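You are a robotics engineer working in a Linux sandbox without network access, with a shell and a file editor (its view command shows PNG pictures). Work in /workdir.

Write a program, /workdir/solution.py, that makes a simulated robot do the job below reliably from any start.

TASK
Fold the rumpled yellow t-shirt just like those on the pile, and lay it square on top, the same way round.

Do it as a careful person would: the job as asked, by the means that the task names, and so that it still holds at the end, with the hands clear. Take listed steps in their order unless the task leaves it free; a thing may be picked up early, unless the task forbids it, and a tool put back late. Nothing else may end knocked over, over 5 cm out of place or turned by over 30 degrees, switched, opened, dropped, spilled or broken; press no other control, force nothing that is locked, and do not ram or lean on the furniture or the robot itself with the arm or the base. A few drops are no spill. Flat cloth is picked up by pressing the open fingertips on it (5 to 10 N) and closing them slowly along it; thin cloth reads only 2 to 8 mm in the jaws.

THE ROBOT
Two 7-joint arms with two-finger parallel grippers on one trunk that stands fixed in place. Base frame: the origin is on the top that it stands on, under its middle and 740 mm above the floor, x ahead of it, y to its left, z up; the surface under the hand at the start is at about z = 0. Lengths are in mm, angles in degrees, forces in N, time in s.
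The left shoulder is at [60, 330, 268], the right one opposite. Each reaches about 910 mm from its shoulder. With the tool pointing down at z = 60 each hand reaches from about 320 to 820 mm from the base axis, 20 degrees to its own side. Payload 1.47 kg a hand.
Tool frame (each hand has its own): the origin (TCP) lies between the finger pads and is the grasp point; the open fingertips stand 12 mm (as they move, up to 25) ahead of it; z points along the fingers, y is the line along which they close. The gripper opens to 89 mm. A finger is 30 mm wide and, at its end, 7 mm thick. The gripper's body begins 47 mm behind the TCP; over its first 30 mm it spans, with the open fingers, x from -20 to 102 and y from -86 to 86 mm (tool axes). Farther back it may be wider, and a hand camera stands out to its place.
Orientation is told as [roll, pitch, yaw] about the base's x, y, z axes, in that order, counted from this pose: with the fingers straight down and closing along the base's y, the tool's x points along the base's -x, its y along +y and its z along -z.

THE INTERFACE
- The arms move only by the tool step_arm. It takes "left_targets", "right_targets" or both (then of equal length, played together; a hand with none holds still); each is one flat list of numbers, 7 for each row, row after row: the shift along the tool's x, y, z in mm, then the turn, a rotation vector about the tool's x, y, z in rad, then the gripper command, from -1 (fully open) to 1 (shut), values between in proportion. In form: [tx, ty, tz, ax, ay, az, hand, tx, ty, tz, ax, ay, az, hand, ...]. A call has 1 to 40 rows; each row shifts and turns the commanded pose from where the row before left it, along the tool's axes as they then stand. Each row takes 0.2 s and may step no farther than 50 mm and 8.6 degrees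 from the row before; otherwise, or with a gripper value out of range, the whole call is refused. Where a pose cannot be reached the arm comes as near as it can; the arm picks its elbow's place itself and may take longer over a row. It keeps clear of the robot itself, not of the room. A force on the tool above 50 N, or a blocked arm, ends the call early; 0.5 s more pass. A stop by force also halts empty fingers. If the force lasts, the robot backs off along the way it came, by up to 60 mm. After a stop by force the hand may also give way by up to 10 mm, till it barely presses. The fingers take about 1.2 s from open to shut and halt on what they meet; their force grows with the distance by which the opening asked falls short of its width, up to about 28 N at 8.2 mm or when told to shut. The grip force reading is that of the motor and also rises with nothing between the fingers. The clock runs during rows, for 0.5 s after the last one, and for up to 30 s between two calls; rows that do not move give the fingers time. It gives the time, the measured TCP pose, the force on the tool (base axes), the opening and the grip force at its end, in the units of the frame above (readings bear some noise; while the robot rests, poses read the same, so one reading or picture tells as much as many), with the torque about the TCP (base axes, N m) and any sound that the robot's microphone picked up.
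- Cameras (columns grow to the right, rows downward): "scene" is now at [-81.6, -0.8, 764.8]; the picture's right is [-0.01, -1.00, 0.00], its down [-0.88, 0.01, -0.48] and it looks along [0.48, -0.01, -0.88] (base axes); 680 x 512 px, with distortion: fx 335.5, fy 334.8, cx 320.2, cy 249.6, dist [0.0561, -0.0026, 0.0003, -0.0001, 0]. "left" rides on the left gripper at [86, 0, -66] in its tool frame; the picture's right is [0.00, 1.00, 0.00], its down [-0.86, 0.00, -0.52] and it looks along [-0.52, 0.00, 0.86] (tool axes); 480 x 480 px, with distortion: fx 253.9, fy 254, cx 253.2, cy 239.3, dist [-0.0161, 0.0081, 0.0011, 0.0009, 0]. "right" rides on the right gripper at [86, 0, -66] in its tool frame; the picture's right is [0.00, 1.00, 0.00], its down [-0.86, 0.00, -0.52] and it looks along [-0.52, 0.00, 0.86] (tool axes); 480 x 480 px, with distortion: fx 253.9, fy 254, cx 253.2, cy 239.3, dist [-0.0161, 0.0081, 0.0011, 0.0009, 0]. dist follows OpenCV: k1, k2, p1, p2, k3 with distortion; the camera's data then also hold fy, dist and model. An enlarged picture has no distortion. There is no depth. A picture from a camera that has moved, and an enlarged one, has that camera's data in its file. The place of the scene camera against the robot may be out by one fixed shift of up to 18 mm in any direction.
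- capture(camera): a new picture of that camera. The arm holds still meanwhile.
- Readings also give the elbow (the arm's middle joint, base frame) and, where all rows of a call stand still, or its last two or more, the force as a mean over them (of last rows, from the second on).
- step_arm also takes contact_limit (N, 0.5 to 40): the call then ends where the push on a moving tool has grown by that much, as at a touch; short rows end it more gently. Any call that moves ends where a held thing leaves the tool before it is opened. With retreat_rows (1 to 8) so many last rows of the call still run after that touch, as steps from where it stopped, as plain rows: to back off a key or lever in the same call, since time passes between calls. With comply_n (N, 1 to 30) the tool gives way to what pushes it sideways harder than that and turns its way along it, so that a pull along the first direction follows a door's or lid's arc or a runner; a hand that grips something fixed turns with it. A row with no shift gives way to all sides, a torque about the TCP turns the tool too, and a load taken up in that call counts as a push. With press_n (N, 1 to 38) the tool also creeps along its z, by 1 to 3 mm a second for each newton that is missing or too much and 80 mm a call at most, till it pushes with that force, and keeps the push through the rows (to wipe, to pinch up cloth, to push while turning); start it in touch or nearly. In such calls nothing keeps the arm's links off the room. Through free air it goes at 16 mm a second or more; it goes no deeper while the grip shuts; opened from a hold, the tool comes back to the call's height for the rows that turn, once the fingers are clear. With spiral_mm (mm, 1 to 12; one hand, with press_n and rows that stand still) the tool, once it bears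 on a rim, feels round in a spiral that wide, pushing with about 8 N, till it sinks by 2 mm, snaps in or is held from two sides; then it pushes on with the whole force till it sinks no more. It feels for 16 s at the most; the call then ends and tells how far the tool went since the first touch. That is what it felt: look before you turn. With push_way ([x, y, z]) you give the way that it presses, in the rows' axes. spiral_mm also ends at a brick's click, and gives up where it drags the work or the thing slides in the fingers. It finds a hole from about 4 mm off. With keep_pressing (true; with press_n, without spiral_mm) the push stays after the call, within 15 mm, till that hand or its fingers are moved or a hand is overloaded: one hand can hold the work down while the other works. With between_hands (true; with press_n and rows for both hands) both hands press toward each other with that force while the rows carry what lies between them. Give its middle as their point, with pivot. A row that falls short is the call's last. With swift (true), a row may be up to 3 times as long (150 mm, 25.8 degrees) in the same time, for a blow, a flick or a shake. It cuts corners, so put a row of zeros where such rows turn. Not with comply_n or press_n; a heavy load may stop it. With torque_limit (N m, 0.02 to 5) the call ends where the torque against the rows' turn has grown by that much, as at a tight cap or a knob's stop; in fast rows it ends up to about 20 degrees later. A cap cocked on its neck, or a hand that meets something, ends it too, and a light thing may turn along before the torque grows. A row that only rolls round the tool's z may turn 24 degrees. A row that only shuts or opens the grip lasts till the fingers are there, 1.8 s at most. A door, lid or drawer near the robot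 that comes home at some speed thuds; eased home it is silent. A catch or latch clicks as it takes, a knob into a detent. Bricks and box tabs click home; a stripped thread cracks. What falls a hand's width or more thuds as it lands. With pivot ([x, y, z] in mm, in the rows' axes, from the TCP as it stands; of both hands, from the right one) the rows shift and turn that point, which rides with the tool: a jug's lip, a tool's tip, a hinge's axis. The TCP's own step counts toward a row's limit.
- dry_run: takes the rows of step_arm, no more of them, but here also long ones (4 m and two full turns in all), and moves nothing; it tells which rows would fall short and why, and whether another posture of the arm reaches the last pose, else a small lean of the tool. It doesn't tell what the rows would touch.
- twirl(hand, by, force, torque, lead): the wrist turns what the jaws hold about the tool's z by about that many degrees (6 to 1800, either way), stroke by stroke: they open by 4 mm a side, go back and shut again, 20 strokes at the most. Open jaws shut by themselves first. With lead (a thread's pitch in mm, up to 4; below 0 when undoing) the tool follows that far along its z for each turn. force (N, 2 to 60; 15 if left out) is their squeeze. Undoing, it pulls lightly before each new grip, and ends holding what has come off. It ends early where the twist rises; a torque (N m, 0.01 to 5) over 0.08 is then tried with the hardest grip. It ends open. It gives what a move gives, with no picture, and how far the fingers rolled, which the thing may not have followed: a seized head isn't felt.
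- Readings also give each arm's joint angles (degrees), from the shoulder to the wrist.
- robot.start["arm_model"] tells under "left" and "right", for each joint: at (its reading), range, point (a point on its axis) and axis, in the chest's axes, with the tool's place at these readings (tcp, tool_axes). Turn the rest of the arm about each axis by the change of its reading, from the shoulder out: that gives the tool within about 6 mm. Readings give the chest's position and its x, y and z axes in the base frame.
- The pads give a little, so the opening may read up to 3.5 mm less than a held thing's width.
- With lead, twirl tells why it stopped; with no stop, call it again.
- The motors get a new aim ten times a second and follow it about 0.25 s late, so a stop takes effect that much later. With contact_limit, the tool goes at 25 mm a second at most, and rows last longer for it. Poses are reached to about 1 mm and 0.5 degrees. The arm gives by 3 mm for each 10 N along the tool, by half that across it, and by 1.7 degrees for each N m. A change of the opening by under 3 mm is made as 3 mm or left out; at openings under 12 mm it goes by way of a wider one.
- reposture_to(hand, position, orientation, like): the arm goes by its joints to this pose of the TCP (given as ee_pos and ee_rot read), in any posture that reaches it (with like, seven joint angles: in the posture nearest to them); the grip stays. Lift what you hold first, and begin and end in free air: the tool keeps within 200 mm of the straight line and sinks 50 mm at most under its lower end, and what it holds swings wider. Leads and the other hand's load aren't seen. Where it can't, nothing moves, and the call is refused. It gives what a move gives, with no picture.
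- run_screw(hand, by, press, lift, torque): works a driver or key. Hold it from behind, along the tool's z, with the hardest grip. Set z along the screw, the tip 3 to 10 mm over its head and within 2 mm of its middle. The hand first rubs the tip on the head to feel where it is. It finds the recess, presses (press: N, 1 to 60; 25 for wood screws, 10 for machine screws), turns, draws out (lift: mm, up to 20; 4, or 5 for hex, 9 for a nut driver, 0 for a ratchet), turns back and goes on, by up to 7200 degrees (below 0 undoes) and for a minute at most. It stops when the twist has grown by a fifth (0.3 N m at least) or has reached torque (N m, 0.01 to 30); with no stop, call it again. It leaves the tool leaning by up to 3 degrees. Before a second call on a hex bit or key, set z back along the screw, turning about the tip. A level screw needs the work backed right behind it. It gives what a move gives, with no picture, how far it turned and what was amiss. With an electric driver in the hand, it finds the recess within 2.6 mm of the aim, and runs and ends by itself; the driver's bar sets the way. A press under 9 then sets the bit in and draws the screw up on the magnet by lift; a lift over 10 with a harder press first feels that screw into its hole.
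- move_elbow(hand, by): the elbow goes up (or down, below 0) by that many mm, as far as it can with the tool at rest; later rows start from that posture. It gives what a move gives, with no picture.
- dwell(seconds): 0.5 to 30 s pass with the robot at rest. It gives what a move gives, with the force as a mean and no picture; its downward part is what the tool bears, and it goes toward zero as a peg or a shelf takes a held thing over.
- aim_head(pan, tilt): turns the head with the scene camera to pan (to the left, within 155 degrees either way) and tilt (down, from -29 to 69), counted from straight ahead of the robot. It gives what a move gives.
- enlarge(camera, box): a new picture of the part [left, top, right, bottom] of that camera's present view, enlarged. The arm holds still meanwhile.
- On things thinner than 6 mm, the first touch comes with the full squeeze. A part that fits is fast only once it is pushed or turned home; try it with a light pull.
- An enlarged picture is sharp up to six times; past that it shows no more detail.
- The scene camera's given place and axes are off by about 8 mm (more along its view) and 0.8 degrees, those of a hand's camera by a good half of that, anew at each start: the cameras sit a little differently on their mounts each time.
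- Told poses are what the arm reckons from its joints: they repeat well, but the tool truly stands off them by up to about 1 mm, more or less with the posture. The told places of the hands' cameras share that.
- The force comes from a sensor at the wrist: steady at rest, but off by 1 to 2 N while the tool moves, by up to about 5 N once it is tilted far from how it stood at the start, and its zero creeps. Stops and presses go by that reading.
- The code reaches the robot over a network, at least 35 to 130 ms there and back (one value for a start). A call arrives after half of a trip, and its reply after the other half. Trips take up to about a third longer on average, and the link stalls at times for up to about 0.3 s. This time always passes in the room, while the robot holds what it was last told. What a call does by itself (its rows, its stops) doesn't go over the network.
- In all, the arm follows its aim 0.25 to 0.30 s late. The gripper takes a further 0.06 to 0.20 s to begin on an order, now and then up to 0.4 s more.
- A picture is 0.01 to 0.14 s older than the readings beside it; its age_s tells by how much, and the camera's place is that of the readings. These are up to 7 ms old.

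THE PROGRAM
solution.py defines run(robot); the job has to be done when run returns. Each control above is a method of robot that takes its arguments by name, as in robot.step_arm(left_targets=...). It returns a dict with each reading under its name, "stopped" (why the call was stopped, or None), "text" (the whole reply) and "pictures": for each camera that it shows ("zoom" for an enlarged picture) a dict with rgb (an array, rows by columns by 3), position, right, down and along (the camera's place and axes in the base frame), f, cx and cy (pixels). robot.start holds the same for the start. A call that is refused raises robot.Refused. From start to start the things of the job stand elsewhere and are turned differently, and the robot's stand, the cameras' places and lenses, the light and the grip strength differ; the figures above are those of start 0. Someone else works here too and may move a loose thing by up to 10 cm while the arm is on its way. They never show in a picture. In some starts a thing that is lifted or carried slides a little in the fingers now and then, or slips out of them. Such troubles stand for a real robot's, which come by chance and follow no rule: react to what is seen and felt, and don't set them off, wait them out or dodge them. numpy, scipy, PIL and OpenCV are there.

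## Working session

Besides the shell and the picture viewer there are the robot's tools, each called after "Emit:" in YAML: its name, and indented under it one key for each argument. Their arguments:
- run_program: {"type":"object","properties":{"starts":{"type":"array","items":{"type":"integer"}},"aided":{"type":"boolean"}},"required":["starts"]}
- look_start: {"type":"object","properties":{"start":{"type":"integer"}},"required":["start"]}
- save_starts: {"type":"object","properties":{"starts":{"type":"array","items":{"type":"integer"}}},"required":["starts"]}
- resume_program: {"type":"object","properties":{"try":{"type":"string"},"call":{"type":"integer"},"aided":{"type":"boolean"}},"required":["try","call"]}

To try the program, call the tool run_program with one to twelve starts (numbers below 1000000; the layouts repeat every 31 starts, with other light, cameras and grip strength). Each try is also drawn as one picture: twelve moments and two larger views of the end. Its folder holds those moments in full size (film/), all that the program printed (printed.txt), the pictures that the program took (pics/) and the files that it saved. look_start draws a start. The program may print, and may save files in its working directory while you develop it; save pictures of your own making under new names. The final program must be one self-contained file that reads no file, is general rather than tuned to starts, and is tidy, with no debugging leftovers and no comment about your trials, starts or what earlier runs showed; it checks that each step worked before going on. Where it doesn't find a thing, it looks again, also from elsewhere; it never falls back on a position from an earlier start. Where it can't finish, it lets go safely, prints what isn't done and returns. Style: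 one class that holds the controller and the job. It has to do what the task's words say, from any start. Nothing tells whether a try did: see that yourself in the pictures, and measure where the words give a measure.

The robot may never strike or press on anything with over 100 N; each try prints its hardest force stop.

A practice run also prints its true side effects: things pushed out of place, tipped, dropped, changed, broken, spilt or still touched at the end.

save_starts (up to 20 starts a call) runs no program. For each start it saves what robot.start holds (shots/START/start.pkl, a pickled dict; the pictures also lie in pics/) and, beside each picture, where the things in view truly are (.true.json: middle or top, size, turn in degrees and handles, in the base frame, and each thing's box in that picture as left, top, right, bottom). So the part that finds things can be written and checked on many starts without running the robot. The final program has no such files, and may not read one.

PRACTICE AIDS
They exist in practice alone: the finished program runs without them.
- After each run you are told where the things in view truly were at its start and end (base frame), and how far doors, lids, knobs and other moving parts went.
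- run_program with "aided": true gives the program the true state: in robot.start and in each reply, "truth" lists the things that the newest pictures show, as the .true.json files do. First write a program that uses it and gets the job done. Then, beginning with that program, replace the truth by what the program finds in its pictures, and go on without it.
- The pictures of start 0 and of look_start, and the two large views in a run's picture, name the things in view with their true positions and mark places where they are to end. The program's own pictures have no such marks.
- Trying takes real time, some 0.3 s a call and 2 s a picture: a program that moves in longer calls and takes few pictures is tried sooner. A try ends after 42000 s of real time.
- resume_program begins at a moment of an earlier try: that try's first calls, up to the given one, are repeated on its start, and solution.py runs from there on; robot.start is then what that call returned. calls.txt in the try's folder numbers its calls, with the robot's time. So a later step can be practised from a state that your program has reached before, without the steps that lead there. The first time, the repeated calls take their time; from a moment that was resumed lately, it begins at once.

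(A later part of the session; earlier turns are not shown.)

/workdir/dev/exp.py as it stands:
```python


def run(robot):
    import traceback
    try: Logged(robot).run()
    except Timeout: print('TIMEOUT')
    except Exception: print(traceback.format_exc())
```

```bash
cd /workdir/dev; ls -la; wc -l core.py job.py log.py exp.py
```

```text
total 568
drwxr-xr-x 2 agent agent   4096 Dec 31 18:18 .
drwxr-xr-x 7 agent agent   4096 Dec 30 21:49 ..
-rw-r--r-- 1 agent agent   2957 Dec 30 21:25 base.py
-rw-r--r-- 1 agent agent    505 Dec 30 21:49 col.py
-rw-r--r-- 1 agent agent  32164 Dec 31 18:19 core.py
-rw-r--r-- 1 agent agent  27893 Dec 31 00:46 core_v1.py
-rw-r--r-- 1 agent agent  30554 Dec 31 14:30 core_v2.py
-rw-r--r-- 1 agent agent  32377 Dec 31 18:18 core_v3.py
-rw-r--r-- 1 agent agent    367 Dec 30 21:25 e1.py
-rw-r--r-- 1 agent agent   2258 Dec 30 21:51 e2.py
-rw-r--r-- 1 agent agent   1688 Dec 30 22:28 e3.py
-rw-r--r-- 1 agent agent   5069 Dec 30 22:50 e4.py
-rw-r--r-- 1 agent agent    189 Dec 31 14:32 ed.py
-rw-r--r-- 1 agent agent    157 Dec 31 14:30 exp.py
-rw-r--r-- 1 agent agent    882 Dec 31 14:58 fit2.py
-rw-r--r-- 1 agent agent    849 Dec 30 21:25 geo.py
-rw-r--r-- 1 agent agent    715 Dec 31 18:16 h1.py
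-rw-r--r-- 1 agent agent   1816 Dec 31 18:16 h2.py
-rw-r--r-- 1 agent agent   1260 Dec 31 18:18 h3.py
-rw-r--r-- 1 agent agent    272 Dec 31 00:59 half.npy
-rw-r--r-- 1 agent agent  38736 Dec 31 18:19 job.py
-rw-r--r-- 1 agent agent  30291 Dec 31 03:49 job_v1.py
-rw-r--r-- 1 agent agent  36156 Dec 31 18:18 job_v3.py
-rw-r--r-- 1 agent agent   3735 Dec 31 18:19 k1.py
-rw-r--r-- 1 agent agent   1946 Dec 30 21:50 kin.py
-rw-r--r-- 1 agent agent   7082 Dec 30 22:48 layouts.pkl
-rw-r--r-- 1 agent agent    778 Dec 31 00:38 ld.py
-rw-r--r-- 1 agent agent   1908 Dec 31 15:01 log.py
-rw-r--r-- 1 agent agent    783 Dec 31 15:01 m2.py
-rw-r--r-- 1 agent agent    634 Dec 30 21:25 maps.py
-rw-r--r-- 1 agent agent   1235 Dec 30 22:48 mklay.py
-rw-r--r-- 1 agent agent   1888 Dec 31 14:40 mkprobe.py
-rw-r--r-- 1 agent agent   1853 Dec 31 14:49 mkprobe2.py
-rw-r--r-- 1 agent agent   1162 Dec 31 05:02 mkres.py
-rw-r--r-- 1 agent agent  12085 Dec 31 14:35 mock.py
-rw-r--r-- 1 agent agent   1633 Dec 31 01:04 mock2.py
-rw-r--r-- 1 agent agent    705 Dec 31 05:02 mockres.py
-rw-r--r-- 1 agent agent    753 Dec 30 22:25 mont.py
-rw-r--r-- 1 agent agent   1727 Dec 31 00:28 p1.py
-rw-r--r-- 1 agent agent    378 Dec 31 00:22 pics.py
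-rw-r--r-- 1 agent agent 146781 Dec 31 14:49 probe2.pkl
-rw-r--r-- 1 agent agent    384 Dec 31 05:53 show.py
-rw-r--r-- 1 agent agent   1141 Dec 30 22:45 t1.py
-rw-r--r-- 1 agent agent    953 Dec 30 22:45 t2.py
-rw-r--r-- 1 agent agent    939 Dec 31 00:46 t3.py
-rw-r--r-- 1 agent agent   2210 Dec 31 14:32 t4.py
-rw-r--r-- 1 agent agent   1241 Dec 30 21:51 vis.py
-rw-r--r-- 1 agent agent   1848 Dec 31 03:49 x1.py
-rw-r--r-- 1 agent agent   4825 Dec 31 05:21 x2.py
-rw-r--r-- 1 agent agent   3171 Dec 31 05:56 x3.py
  616 core.py
  678 job.py
   32 log.py
    7 exp.py
 1333 total
```

```bash
cd /workdir/dev; cat core.py
```

```text
"""Spread out a rumpled t-shirt, fold it like those on the pile and lay it on top."""
import itertools

import cv2
import numpy as np
from scipy import ndimage, optimize
from scipy.spatial.transform import Rotation

HANDS = ("left", "right")
OTHER = {"left": "right", "right": "left"}
SIDE = {"left": 1, "right": -1}
SHOULDER = {"left": np.array([60.0, 330.0]), "right": np.array([60.0, -330.0])}
SHOULDER_Z = 268.0
SHOULDER_MARGIN = 25.0      # the robot keeps this much more room round an upper arm than it fills
OPEN = 88.8                 # widest opening of the jaws
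TIP = 24.5                  # how far nearly shut fingertips stand ahead of the TCP
TWIST = 150.0               # how far a wrist may be wound either way
CELL = 2.0                  # size of a cell in the plan views of the table
PLAN_CORNER = np.array([-100.0, -800.0])
PLAN_SHAPE = (550, 800)
HEAD_TILT = 52.0
PINCH = 50.0                # opening at which the fingertips are set on cloth
DRAW = 330.0                # how far one hand drags the shirt to lay its lower end out
SWAP_RUN = 330.0            # how far the hem is dragged when it is only put down
ATTEMPTS = 10
LAST_START = 700.0          # the time after which no new attempt is begun

# The flat shirt, as (from the hem towards the collar, to the left of its middle line).
SHIRT_SIDE = np.array([[0, 159], [258, 160], [255, 200], [338, 253], [392, 138], [427, 62], [440, 50]], float)
SHIRT = np.vstack([SHIRT_SIDE, [[421, 0]], SHIRT_SIDE[::-1] * [1, -1]])
SHIRT_DROP = 450.0          # how far it hangs under the hands when held by its hem
COLLAR = 440.0              # from the hem to the collar's tips
SLEEVE = 332.0              # from the hem to where a sleeve is pinched
SIDE_CREASE = 88.0          # from the middle line to a folded side
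CREASE_ENDS = (30.0, 390.0)
CURL = 31.0                 # how much of a side flap's reach goes into its fold and the fingers
HEM_GOAL = 378.0            # where the fingertips leave the hem
BUNDLE_GRIP = (405.0, 62.0)  # where the folded shirt is pinched to be turned over

# A folded shirt: its whole size, that of its flat top, and where the daisy is on it.
PILE_SIZE = (229.0, 189.0)
FOLDED_SIZE = (216.0, 175.0)
DAISY_OFFSET = 46.0
PILE_TOP = 55.0
FOLDED_HEIGHT = 18.0
FOLDED_OUTLINE = np.array([[-0.5, -0.5], [0.43, -0.5], [0.5, -0.3], [0.5, 0.3], [0.43, 0.5], [-0.5, 0.5]])


def unit(degrees):
    a = np.radians(degrees)
    return np.stack([np.cos(a), np.sin(a)], -1)


def bearing(v):
    v = np.asarray(v, float)
    return np.degrees(np.arctan2(v[..., 1], v[..., 0]))


def wrap(degrees):
    return (degrees + 180.0) % 360.0 - 180.0


def length(v):
    return np.linalg.norm(v, axis=-1)


def at_height(points, z):
    points = np.asarray(points, float)
    return np.concatenate([points, np.broadcast_to(z, points.shape[:-1])[..., None]], -1)


def placed(points, origin, direction):
    """Points given as (ahead, to the left) in a frame at origin that faces direction."""
    points = np.asarray(points, float)
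    return origin + points[..., :1] * unit(direction) + points[..., 1:] * unit(direction + 90)


def local(points, origin, direction):
    """The reverse of placed."""
    return placed(np.asarray(points, float) - origin, 0, -direction)


def rim_points(polygon, spacing):
    """Evenly spaced points along a clockwise polygon, and the outward direction at each."""
    sides = np.roll(polygon, -1, 0) - polygon
    ends = np.cumsum(length(sides))
    way = np.arange(spacing / 2, ends[-1], spacing)
    side = np.searchsorted(ends, way)
    return polygon[side] + sides[side] * (1 - (ends[side] - way) / length(sides)[side])[:, None], bearing(sides)[side] + 90


def cover(polygon):
    """Points that leave no large part of a polygon out."""
    polygon = np.asarray(polygon, float)
    rim = np.vstack([polygon, rim_points(polygon, 80)[0]])
    return np.vstack([rim, 0.4 * rim[::3] + 0.6 * rim.mean(0)])


class GiveUp(Exception):
    """The job cannot go on."""


class Lost(Exception):
    """A step did not work; the shirt has to be taken up afresh."""


class ShirtFolder:
    def __init__(self, robot):
        self.robot = robot
        self.reading = robot.start
        self.pose = {}
        self.command = {}
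        self.camera_error = np.zeros(6)
        self.scene = robot.start["pictures"]["scene"]
        cells = np.stack(np.indices(PLAN_SHAPE), -1)
        self.grid = PLAN_CORNER + CELL * cells
        self.table = None
        self.pile = None
        self.outward = {}
        self.room = self.clear = None
        self.ease, self.aloft = {}, {}
        self.from_pile = None
        self.stage = None
        self.wood = None
        self.way = 1
        self.over_pile = False

    def note(self, *words):
        pass

    # ------------------------------------------------------------------ arms
    # A pose is [x, y, z, heading, lean x, lean y, opening]. The heading is the
    # side that the hand's camera is on, the jaws close across it, and the lean
    # is how far the fingers point away from straight down.

    @staticmethod
    def reach_lean(hand, poses):
        """The lean along the arm that has to be added so that the wrist is neither too far nor too near."""
        offset = poses[..., :2] - SHOULDER[hand]
        radius = length(offset)
        along = offset / radius[..., None]
        angles = np.arange(-60.0, 80.0, 0.25)
        sine, cosine = np.sin(np.radians(angles)), np.cos(np.radians(angles))
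        out = radius[..., None] - 247 * sine - 76 * cosine
        wrist = np.hypot(out, poses[..., 2:3] - SHOULDER_Z + 247 * cosine - 76 * sine)
        least = angles[np.argmin(np.maximum(wrist, 628), -1)]
        most = np.clip(np.minimum(0.45 * (radius - 195), 0.28 * (radius - 195)), -35, 90)
        asked = (poses[..., 4:6] * along).sum(-1)
        return along * (np.clip(asked, least, most) - asked)[..., None]

    def attitude(self, hand, poses):
        lean = np.radians(poses[:, 4:6] + self.reach_lean(hand, poses))
        tilt = Rotation.from_rotvec(np.c_[lean[:, 1], -lean[:, 0], np.zeros(len(lean))])
        return tilt * Rotation.from_euler("z", poses[:, 3], degrees=True) * Rotation.from_euler("x", np.pi)

    def measured(self, hand):
        turn = Rotation.from_euler("xyz", self.reading[hand + "_ee_rot"], degrees=True)
        return np.array(self.reading[hand + "_ee_pos"], float), turn * Rotation.from_euler("y", np.pi)

    def adopt(self, hand):
        """Take the measured pose for the commanded one."""
        position, turn = self.measured(hand)
        fingers = turn.apply([0, 0, 1])
        lean = unit(bearing(fingers)) * np.degrees(np.arccos(np.clip(-fingers[2], -1, 1)))
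        upright = Rotation.from_rotvec(np.radians([-lean[1], lean[0], 0])) * turn
        arm = bearing(position[:2] - SHOULDER[hand])
        guess = self.pose[hand][3] if hand in self.pose else arm + SIDE[hand] * self.reading[hand + "_joint angles"][6]
        heading = guess + wrap(bearing(upright.apply([1, 0, 0])) - guess)
        last = self.pose.get(hand, np.r_[position, heading, lean, OPEN])
        added = self.reach_lean(hand, np.r_[position, last[3:]])
        self.pose[hand] = np.r_[position, heading, lean - added, last[6]]
        self.command[hand] = position, turn

    def goal(self, hand, xy=None, z=None, heading=None, lean=None, opening=None, start=None):
        """The hand's present pose (or start) with some parts changed."""
        pose = np.array(self.pose[hand] if start is None else start)
        for part, value in ((np.s_[:2], xy), (2, z), (3, heading), (np.s_[4:6], lean), (6, opening)):
            if value is not None:
                pose[part] = value
        return pose

    def sample(self, paths, steps):
        """Cut paths of equally many poses into rows that step no farther than allowed."""
        rows = {hand: [] for hand in paths}
        for leg, step in enumerate(np.broadcast_to(steps, len(next(iter(paths.values()))))):
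            turn = np.radians(min(8.2 * max(step, 46) / 46, 24))
            share = np.linspace(0, 1, 41)[:, None]
            ends = {hand: (path[leg - 1] if leg else self.pose[hand], path[leg]) for hand, path in paths.items()}
            cost = np.full(40, 1e-6)
            for hand, (a, b) in ends.items():
                poses = a + share * (b - a)
                turns = self.attitude(hand, poses)
                cost = np.maximum(cost, length(np.diff(poses[:, :3], axis=0)) / step)
                cost = np.maximum(cost, (turns[:-1].inv() * turns[1:]).magnitude() / turn)
            total = np.r_[0, np.cumsum(cost)]
            count = int(np.ceil(total[-1] - 1e-3)) or 1
            share = np.interp(np.arange(1, count + 1) / count * total[-1], total, share[:, 0])[:, None]
            for hand, (a, b) in ends.items():
                rows[hand].extend(a + share * (b - a))
        return {hand: np.array(poses) for hand, poses in rows.items()}

    def targets(self, hand, poses):
        position, turn = self.command[hand]
        turns = Rotation.concatenate([turn, self.attitude(hand, poses)])
        back = turns[:-1].inv()
        shifts = back.apply(np.diff(np.vstack([position, poses[:, :3]]), axis=0))
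        grip = np.clip(1 - 2 * poses[:, 6] / OPEN, -1, 1)
        return np.c_[shifts, (back * turns[1:]).as_rotvec(), grip].ravel().tolist()

    def move(self, paths, steps=46, **options):
        """Move the hands through their poses, together. Returns why the move stopped, or None.

        The steps are the length of a row, for all legs of the paths or for each.
        """
        rows = self.sample({hand: np.atleast_2d(path) for hand, path in paths.items()}, steps)
        if np.max(steps) > 46:
            options["swift"] = True
        for first in range(0, len(next(iter(rows.values()))), 40):
            part = {hand: poses[first:first + 40] for hand, poses in rows.items()}
            self.reading = self.robot.step_arm(
                **{hand + "_targets": self.targets(hand, poses) for hand, poses in part.items()}, **options)
            stopped = self.reading["stopped"]
            for hand, poses in part.items():
                self.pose[hand] = poses[-1].copy()
                self.command[hand] = poses[-1, :3].copy(), self.attitude(hand, poses[-1:])[0]
                position, turn = self.measured(hand)
                miss = length(position - poses[-1, :3])
                twist = np.degrees((turn.inv() * self.command[hand][1]).magnitude())
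                pushed = length(self.force(hand)) > 4
                if stopped or "press_n" in options or miss > (12 if pushed else 2) or twist > 3:
                    self.adopt(hand)
            self.note("move", part, options)
            if stopped:
                return stopped
        return None

    def travel(self, paths, steps=46, tolerance=15):
        """A move that has to arrive."""
        ends = {hand: np.atleast_2d(path)[-1] for hand, path in paths.items()}
        stopped = self.move(paths, steps)
        if stopped or any(length(self.measured(hand)[0] - end[:3]) > tolerance for hand, end in ends.items()):
            raise Lost(stopped or "a hand did not get to its place")

    def force(self, hand):
        return np.array(self.reading[hand + "_wrist_force"], float)

    def holds(self, hand):
        return self.pose[hand][6] < 1 and self.reading[hand + "_gripper_width"] > 0.7

    def parked(self, hand):
        return np.array([370, 340 * SIDE[hand], 330, 0, 0, 0, 50.0])

    def set_posture(self, hand):
        """Bring the arm to its parking place with the elbow up and the wrist unwound."""
        try:
            self.reading = self.robot.reposture_to(hand=hand, position=self.parked(hand)[:3].tolist(),
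                                                   orientation=[0, 0, 180], like=[0, -31, 0, 129, 0, 82, 0])
        except self.robot.Refused as refusal:
            self.note("refused", refusal)
            self.adopt(hand)
            self.move({hand: self.parked(hand)})
        else:
            self.pose[hand] = self.goal(hand, opening=self.reading[hand + "_gripper_width"], start=self.parked(hand))
            self.adopt(hand)

    @staticmethod
    def twist(hand, pose):
        """How far the wrist is wound from its middle."""
        return pose[3] - bearing(pose[:2] - SHOULDER[hand])

    # --------------------------------------------------------------- cameras

    def project(self, picture, points, error=None):
        """Where points of the base frame show in a picture of the scene camera."""
        error = self.camera_error if error is None else error
        axes = np.array([picture["right"], picture["down"], picture["along"]], float)
        axes = axes @ Rotation.from_rotvec(error[3:]).as_matrix().T
        seen = (np.asarray(points, float) - picture["position"] - error[:3]) @ axes.T
        depth = np.maximum(seen[..., 2], 1.0)
        x, y = np.clip(seen[..., 0] / depth, -1.8, 1.8), np.clip(seen[..., 1] / depth, -1.8, 1.8)
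        if picture.get("dist") is not None:
            k1, k2, p1, p2, k3 = picture["dist"]
            r = x * x + y * y
            gain = 1 + r * (k1 + r * (k2 + r * k3))
            x, y = (x * gain + 2 * p1 * x * y + p2 * (r + 2 * x * x),
                    y * gain + 2 * p2 * x * y + p1 * (r + 2 * y * y))
        return np.stack([picture["f"] * x + picture["cx"], picture.get("fy", picture["f"]) * y + picture["cy"]], -1)

    def resample(self, picture, points):
        pixels = self.project(picture, points).astype(np.float32)
        return cv2.remap(picture["rgb"], pixels[..., 0], pixels[..., 1], cv2.INTER_LINEAR)

    def capture(self):
        self.scene = self.robot.capture(camera="scene")["pictures"]["scene"]
        return self.scene

    def aim(self, pan):
        self.reading = self.robot.aim_head(pan=pan, tilt=HEAD_TILT)
        return self.capture()

    def zoom(self, points):
        """An enlarged picture that takes in these points."""
        pixels = self.project(self.scene, points).reshape(-1, 2)
        size = np.array(self.scene["rgb"].shape[1::-1])
        low = np.clip(pixels.min(0), 0, size - 60)
        high = np.clip(pixels.max(0), low + 60, size)
        picture = self.robot.enlarge(camera="scene", box=np.r_[low, high].astype(int).tolist())["pictures"]["zoom"]
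        self.note("zoom")
        return picture

    def plan_view(self, picture, z=4.0):
        """The picture laid out on the level at height z; rows run along x, columns along y."""
        return self.resample(picture, at_height(self.grid, z))

    def shadow(self, points, z):
        """Where the scene camera sees points against the level at height z."""
        eye = np.asarray(self.scene["position"]) + self.camera_error[:3]
        points = np.asarray(points, float)
        return eye[:2] + (points[..., :2] - eye[:2]) * (eye[2] - z) / (eye[2] - points[..., 2:3])

    @staticmethod
    def lookup(plan, points):
        cells = (np.asarray(points, float) - PLAN_CORNER) / CELL
        return ndimage.map_coordinates(plan, cells.reshape(-1, 2).T, output=float, order=1,
< truncated lines 325-367 >
..., row + 24 - 75, column + 26 - 75)
        if match.max() < 0.75:
            return None
        return position + TIP * frame[:, 2], self.project(picture, points[row + 24, column + 26])

    def calibrate(self):
        """Show the fingertips to the scene camera and correct its place and aim by them."""
        sights = []
        for x, y, z in ((420, 230, 150), (325, 125, 140), (430, 90, 130)):
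            poses = {}
            for hand in HANDS:
                position = np.array([x, y * SIDE[hand], z], float)
                ray = position - self.scene["position"]
                ray /= length(ray)
                inward = np.r_[unit(-70 * SIDE[hand]), 0.0]
                fingers = inward - ray * (inward @ ray)
                fingers /= length(fingers)
                lean = unit(bearing(fingers)) * np.degrees(np.arccos(-fingers[2]))
                upright = Rotation.from_rotvec(np.radians([-lean[1], lean[0], 0]))
                heading = wrap(2 * bearing(upright.apply(np.cross(ray, fingers)))) / 2
                poses[hand] = np.r_[position, heading, lean, 0]
            self.move(poses, 110)
            picture = self.zoom([poses[hand][:3] + [d, d, 0] for hand in HANDS for d in (-90, 90)])
            sights += [(picture, *sight) for hand in HANDS if (sight := self.find_fingertips(hand, picture))]
        if len(sights) < 2:
            raise GiveUp("the scene camera does not show the fingertips")
        spread = np.r_[10, 10, 12, np.radians([0.6, 0.6, 0.6])]

        def misfit(scaled):
            errors = [(self.project(picture, tip, scaled * spread) - pixel) * 800 / picture["f"]
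                      for picture, tip, pixel in sights]
            return np.r_[np.ravel(errors), scaled]

        fit = optimize.least_squares(misfit, np.zeros(6), loss="soft_l1", f_scale=2)
        self.camera_error = fit.x * spread
        self.note("calibration", np.round(fit.fun, 1), np.round(self.camera_error, 3))

    # ---------------------------------------------------------------- seeing

    @staticmethod
    def hues(rgb):
        """How much redder than green and how much greener than blue each pixel is, and its brightness."""
        light = np.log(cv2.GaussianBlur(rgb.astype(np.float32), (0, 0), 0.7) + 4)
        return light[..., 0] - light[..., 1], light[..., 1] - light[..., 2], light.max(-1)

    def colours(self, rgb):
        """Masks of the yellow cloth and of the daisy's white petals and red middle."""
        red, green, light = self.hues(rgb)
        wood_red, wood_green, wood_light = self.wood
        glare = np.maximum(light - 5.42, 0)
        red, green, light = red - wood_red, green - wood_green, light - wood_light
        yellow = (green - 0.5 * red > np.maximum(0.2 - 0.27 * light, 0.08) - glare) & (light > -1.7)
        white = (red + green < -0.3 * (wood_red + wood_green)) & (light > -0.6)
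        heart = (red - green > 0.35) & (red > 0.12) & (light > -0.7)
        return yellow, white, heart

    def find_table(self, picture):
        """Learn the table top's colour and find the straight edges where it ends against the darker floor."""
        red, green, light = self.hues(self.plan_view(picture, 0))
        near = (length(self.grid - [300, 0]) < 260) & (green - 0.5 * red < 0.4) & (red > 0.05) & (light > 3.8)
        self.wood = np.array([np.median(layer[near]) for layer in (red, green, light)])
        red, green, light = (cv2.GaussianBlur(layer - mean, (0, 0), 1.5)
                             for layer, mean in zip((red, green, light), self.wood))
        wood = (np.abs(red - 0.5 * green) < 0.09) & (np.abs(green) < 0.2) & (light > -0.9)
        wood = cv2.morphologyEx(wood.astype(np.uint8), cv2.MORPH_OPEN, np.ones((7, 7), np.uint8))
        floor = (red - 0.5 * green > 0.12) | (light < -1.0)
        rim = (cv2.dilate(wood, np.ones((3, 3), np.uint8)) > wood) & (ndimage.distance_transform_edt(~floor) < 5)
        smooth = cv2.GaussianBlur(wood.astype(np.float32), (0, 0), 3)
        outward = bearing(-np.stack(np.gradient(smooth), -1)[rim])
        points = self.grid[rim] - [250, 0]

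        def edge(direction):
            offsets = points[np.abs(wrap(outward - direction)) < 15] @ unit(direction)
            counts = np.convolve(np.bincount((offsets[offsets > 150] / 3).astype(int), minlength=3), [1, 1, 1], "same")
            return counts.max(), 3 * np.argmax(counts) + 1.5

        turn = max(np.arange(0, 90, 0.5), key=lambda a: sum(edge(a + 90 * k)[0] for k in range(4)))
        self.table = np.full(PLAN_SHAPE, 500.0)
        for direction in turn + 90 * np.arange(4):
            support, offset = edge(direction)
            self.note("edge", direction, support, offset)
            if support * CELL > 120:
                self.table = np.minimum(self.table, offset - (self.grid - [250, 0]) @ unit(direction))
        if self.table.min() == 500:
            raise GiveUp("the table's edges are not in sight")

    def pile_outline(self, pile):
        """The outline of the pile as the scene camera sees it against the level of its top."""
        x, y, direction, height = pile
        corners = placed(FOLDED_OUTLINE * FOLDED_SIZE, np.array([x, y]), direction)
        return self.hull(np.vstack([corners, self.shadow(at_height(corners, 8.0), height)]))

    def find_daisies(self, white, heart):
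        labels, _ = ndimage.label(heart & (self.table > 0))
        found = []
        for label in np.flatnonzero(np.bincount(labels.ravel())[1:] * CELL ** 2 > 300) + 1:
            daisy = self.grid[labels == label].mean(0)
            if self.lookup(white, daisy + 30 * unit(np.arange(0, 360, 10))).mean() > 0.7:
                found.append(daisy)
        return found

    def find_pile(self, picture, height):
        """The pile as [x, y, direction of the collar, height], or None. Once known, it is sought near its place."""
        yellow, white, heart = self.colours(self.plan_view(picture, height))
        best, best_quality = None, 0.45
        for daisy in self.find_daisies(white, heart):
            if self.pile is not None and length(daisy - placed([-DAISY_OFFSET, 0], self.pile[:2], self.pile[2])) > 140:
                continue
            cloth = cv2.GaussianBlur((yellow | (length(self.grid - daisy) < 56)).astype(np.float32), (0, 0), 1.2)

            def contrast(place, margin):
                outline = self.pile_outline(np.r_[place, height])
                rim, outward = rim_points(outline[::-1], 8)
                across = margin * unit(outward)
                step = self.lookup(cloth, rim - across) - self.lookup(cloth, rim + across)
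                return step.mean() - 0.01 * length(placed([-DAISY_OFFSET, 0], place[:2], place[2]) - daisy)

            place = max((np.r_[daisy + DAISY_OFFSET * unit(a), a] for a in range(0, 360, 5)),
                        key=lambda guess: contrast(guess, 9))
            for margin in (7, 4):
                place = optimize.minimize(lambda guess: -contrast(guess, margin), place, method="Nelder-Mead", options={
                    "initial_simplex": place + np.vstack([np.zeros(3), np.diag([4, 4, 3])]),
                    "xatol": 0.4, "fatol": 0.002}).x
            quality = contrast(place, 10)
            self.note("pile", np.round(place, 1), round(quality, 2), "daisy", daisy.round())
            if quality > best_quality:
                best, best_quality = np.r_[place, height], quality
        return best

    def arm_balls(self, hand, pose):
        """Balls [x, y, z, radius] that roughly fill the arm and hand at a pose, the elbow being up."""
        frame = self.attitude(hand, pose[None])[0].as_matrix()
        jaw = pose[6] / 2
        parts = np.array([[0, jaw, 5, 18], [0, -jaw, 5, 18], [0, jaw / 2 + 28, -45, 28], [0, -jaw / 2 - 28, -45, 28],
                          [0, 0, -80, 42], [0, 0, -130, 44], [0, 0, -185, 46], [0, 0, -247, 52],
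                          [88, 0, -70, 24], [60, 0, -110, 16], [-50, 0, -120, 26]], float)
        parts[:, :3] = pose[:3] + parts[:, :3] @ frame.T
        shoulder = np.r_[SHOULDER[hand], SHOULDER_Z]
        along = np.r_[unit(bearing(parts[7, :2] - SHOULDER[hand])), 0]
        wrist = parts[7, :3] - 76 * np.cross(np.cross(frame[:, 2], along), frame[:, 2])
        span = np.clip(length(wrist - shoulder), 60, 648)
        rise = np.arctan2(wrist[2] - SHOULDER_Z, (wrist - shoulder) @ along)
        rise += np.arccos((298 ** 2 + span ** 2 - 351 ** 2) / (2 * 298 * span))
        elbow = shoulder + 298 * (np.cos(rise) * along + [0, 0, np.sin(rise)])
        links = [np.c_[np.linspace(a, b, 5), np.full(5, radius)] for a, b, radius in
                 ((wrist, elbow, 56), (elbow, shoulder, 66), (shoulder, shoulder * [1, 1, 0], 72))]
        return np.vstack([parts, *links])

    def clearance(self, left, right):
        """For each stage of the arms' balls, the least gap between them, or to the post, pile or table."""
        gaps = length(left[:, :, None, :3] - right[:, None, :, :3]) - left[:, :, None, 3] - right[:, None, :, 3]
        gaps[:, 16:] -= SHOULDER_MARGIN
        gaps[:, :, 16:] -= SHOULDER_MARGIN
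        bodies = np.concatenate(np.broadcast_arrays(left[:, 2:12], right[:, 2:12]), 1)
        from_post = length(bodies[..., :2] - [20, 0]) - 55
        from_pile = np.maximum(self.lookup(self.from_pile, bodies[..., :2]), bodies[..., 2] - self.pile[3])
        from_things = np.minimum.reduce([from_post, from_pile, bodies[..., 2] + 12])
        return np.minimum(gaps.min((1, 2)), (from_things - bodies[..., 3]).min(1))

    def hidden(self, z=4.0):
        """The part of the level at height z that the arms hide from the scene camera."""
        mask = np.zeros(PLAN_SHAPE, np.uint8)
        eye = self.scene["position"][2]
        for hand in HANDS:
            balls = self.arm_balls(hand, self.pose[hand])
            for ball in balls[balls[:, 2] < eye - 150]:
                centre = self.shadow(ball[:3], z)
                slant = length(ball[:3] - self.scene["position"]) / (eye - ball[2])
                radius = (ball[3] + 6) * (eye - z) / (eye - ball[2]) / CELL
                axes = int(radius * slant), int(radius)
                angle = 90 - bearing(centre - self.scene["position"][:2])
                cv2.ellipse(mask, tuple(int(c) for c in (centre - PLAN_CORNER)[::-1] / CELL), axes, angle, 0, 360, 1, -1)
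        return mask > 0

    def pile_shadow(self, z, margin):
        outline = self.shadow(at_height(self.pile_outline(self.pile), self.pile[3]), z)
        return self.inside_by(self.fill(outline)) > -margin

    def see_shirt(self, picture):
        """Masks of the shirt on the table and of what shows of its daisy."""
        yellow, white, heart = self.colours(self.plan_view(picture))
        allowed = (self.table > -40) & ~self.pile_shadow(4.0, 10)
        yellow = self.despeckled(yellow & allowed)
        daisy = self.hugged((white | heart) & allowed & ~self.hidden(), yellow)
        cloth = cv2.morphologyEx((yellow | daisy).astype(np.uint8), cv2.MORPH_CLOSE, np.ones((5, 5), np.uint8)) > 0
        cloth = ndimage.binary_fill_holes(self.largest(cloth))
        return cloth, daisy & cloth

    def outline(self, mask):
        contours, _ = cv2.findContours(mask.astype(np.uint8), cv2.RETR_EXTERNAL, cv2.CHAIN_APPROX_NONE)
        return PLAN_CORNER + CELL * max(contours, key=len)[:, 0, ::-1]

    def tips(self, mask, radius=44):
        """Corners that stick out of a mask, as (point, outward direction, angle), sharpest first."""
        reach = int(radius / CELL)
        offsets = np.indices((2 * reach + 1,) * 2) - reach
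        disc = (np.hypot(*offsets) <= reach).astype(np.float32)
        layers = [cv2.filter2D(mask.astype(np.float32), -1, disc * k / disc.sum()) for k in (1, *offsets)]
        rim = self.outline(mask)
        share, *pull = (self.lookup(layer, rim) for layer in layers)
        found = []
        for i in np.argsort(share):
            if share[i] < 0.42 and all(length(rim[i] - tip[0]) > 50 for tip in found):
                found.append((rim[i], bearing([-pull[0][i], -pull[1][i]]), 360 * share[i]))
        return found

    def match_shirt(self, cloth, frame):
        """Fit the flat shirt's sides, shoulders and collar to the cloth's edge, starting from a frame.

        Returns [x, y, direction] of the hem's middle and the share of those edges that is matched.
        """
        depth, seen = self.inside_by(cloth), ~self.hidden() & ~self.pile_shadow(4.0, 14)
        rim, outward = rim_points(SHIRT, 10)
        steady = (rim[:, 0] > 380) | ((rim[:, 0] > 60) & (rim[:, 0] < 230))
        rim, outward = rim[steady], outward[steady]

        def score(frames):
            origin, direction = frames[..., None, :2], frames[..., None, 2]
            points, across = placed(rim, origin, direction), 6 * unit(outward + direction)
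            inner, outer = self.lookup(depth, points - across), self.lookup(depth, points + across)
            along = np.clip(1.1 - np.abs(inner + outer) / 44, 0, 1) * (inner - outer > 7)
            return (along * self.lookup(seen, points)).mean(-1)

        frames = np.array([np.r_[placed([x, y], frame[:2], frame[2]), frame[2] + a]
                           for x in range(-75, 31, 15) for y in range(-30, 31, 15) for a in range(-9, 10, 3)])
        frames = frames[np.argsort(-score(frames))[:10]]
        nudges = np.indices((3, 3, 3)).reshape(3, -1).T - 1
        for size in (8, 4, 4, 2, 1):
            middles = placed([300, 0], frames[:, :2], frames[:, 2])[:, None] + size * nudges[:, :2]
            directions = frames[:, 2:] + 0.25 * size * nudges[:, 2]
            trials = np.dstack([placed([-300, 0], middles, directions), directions])
            scores = score(trials)
            frames = trials[np.arange(len(frames)), scores.argmax(1)]
        return frames[scores.max(1).argmax()], scores.max()

    def see_hanging(self):
        """How far the shirt hangs under the hands, and whether its daisy faces the robot."""
        a, b = (self.pose[hand][:3] for hand in HANDS)
        along, heights = np.meshgrid(np.arange(-120, length(b - a) + 120, CELL), np.arange(a[2] + 70, -150, -CELL))
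        points = at_height(a[:2] + along[..., None] * unit(bearing(b - a)), heights)
        picture = self.zoom(points[::10, ::10])
        yellow, _, _ = self.colours(self.resample(picture, points))
        yellow &= self.lookup(self.pile_shadow(0.0, 12), self.shadow(points, 0.0)) < 0.5
        cloth = self.largest(self.despeckled(yellow & (heights < a[2])))
        if cloth.sum() * CELL ** 2 < 8000:
            raise Lost("the shirt does not hang from the hands")
        middle = (np.abs(along - length(b - a) / 2) < 110) & (heights < a[2] - 140)
        daisy = self.largest(self.hugged(~yellow & middle, cloth))
        self.note("hanging", round(length(b - a)), a[2] - heights[cloth].min(), daisy.sum() * CELL ** 2)
        return a[2] - heights[cloth].min(), daisy.sum() * CELL ** 2 > 2000
```

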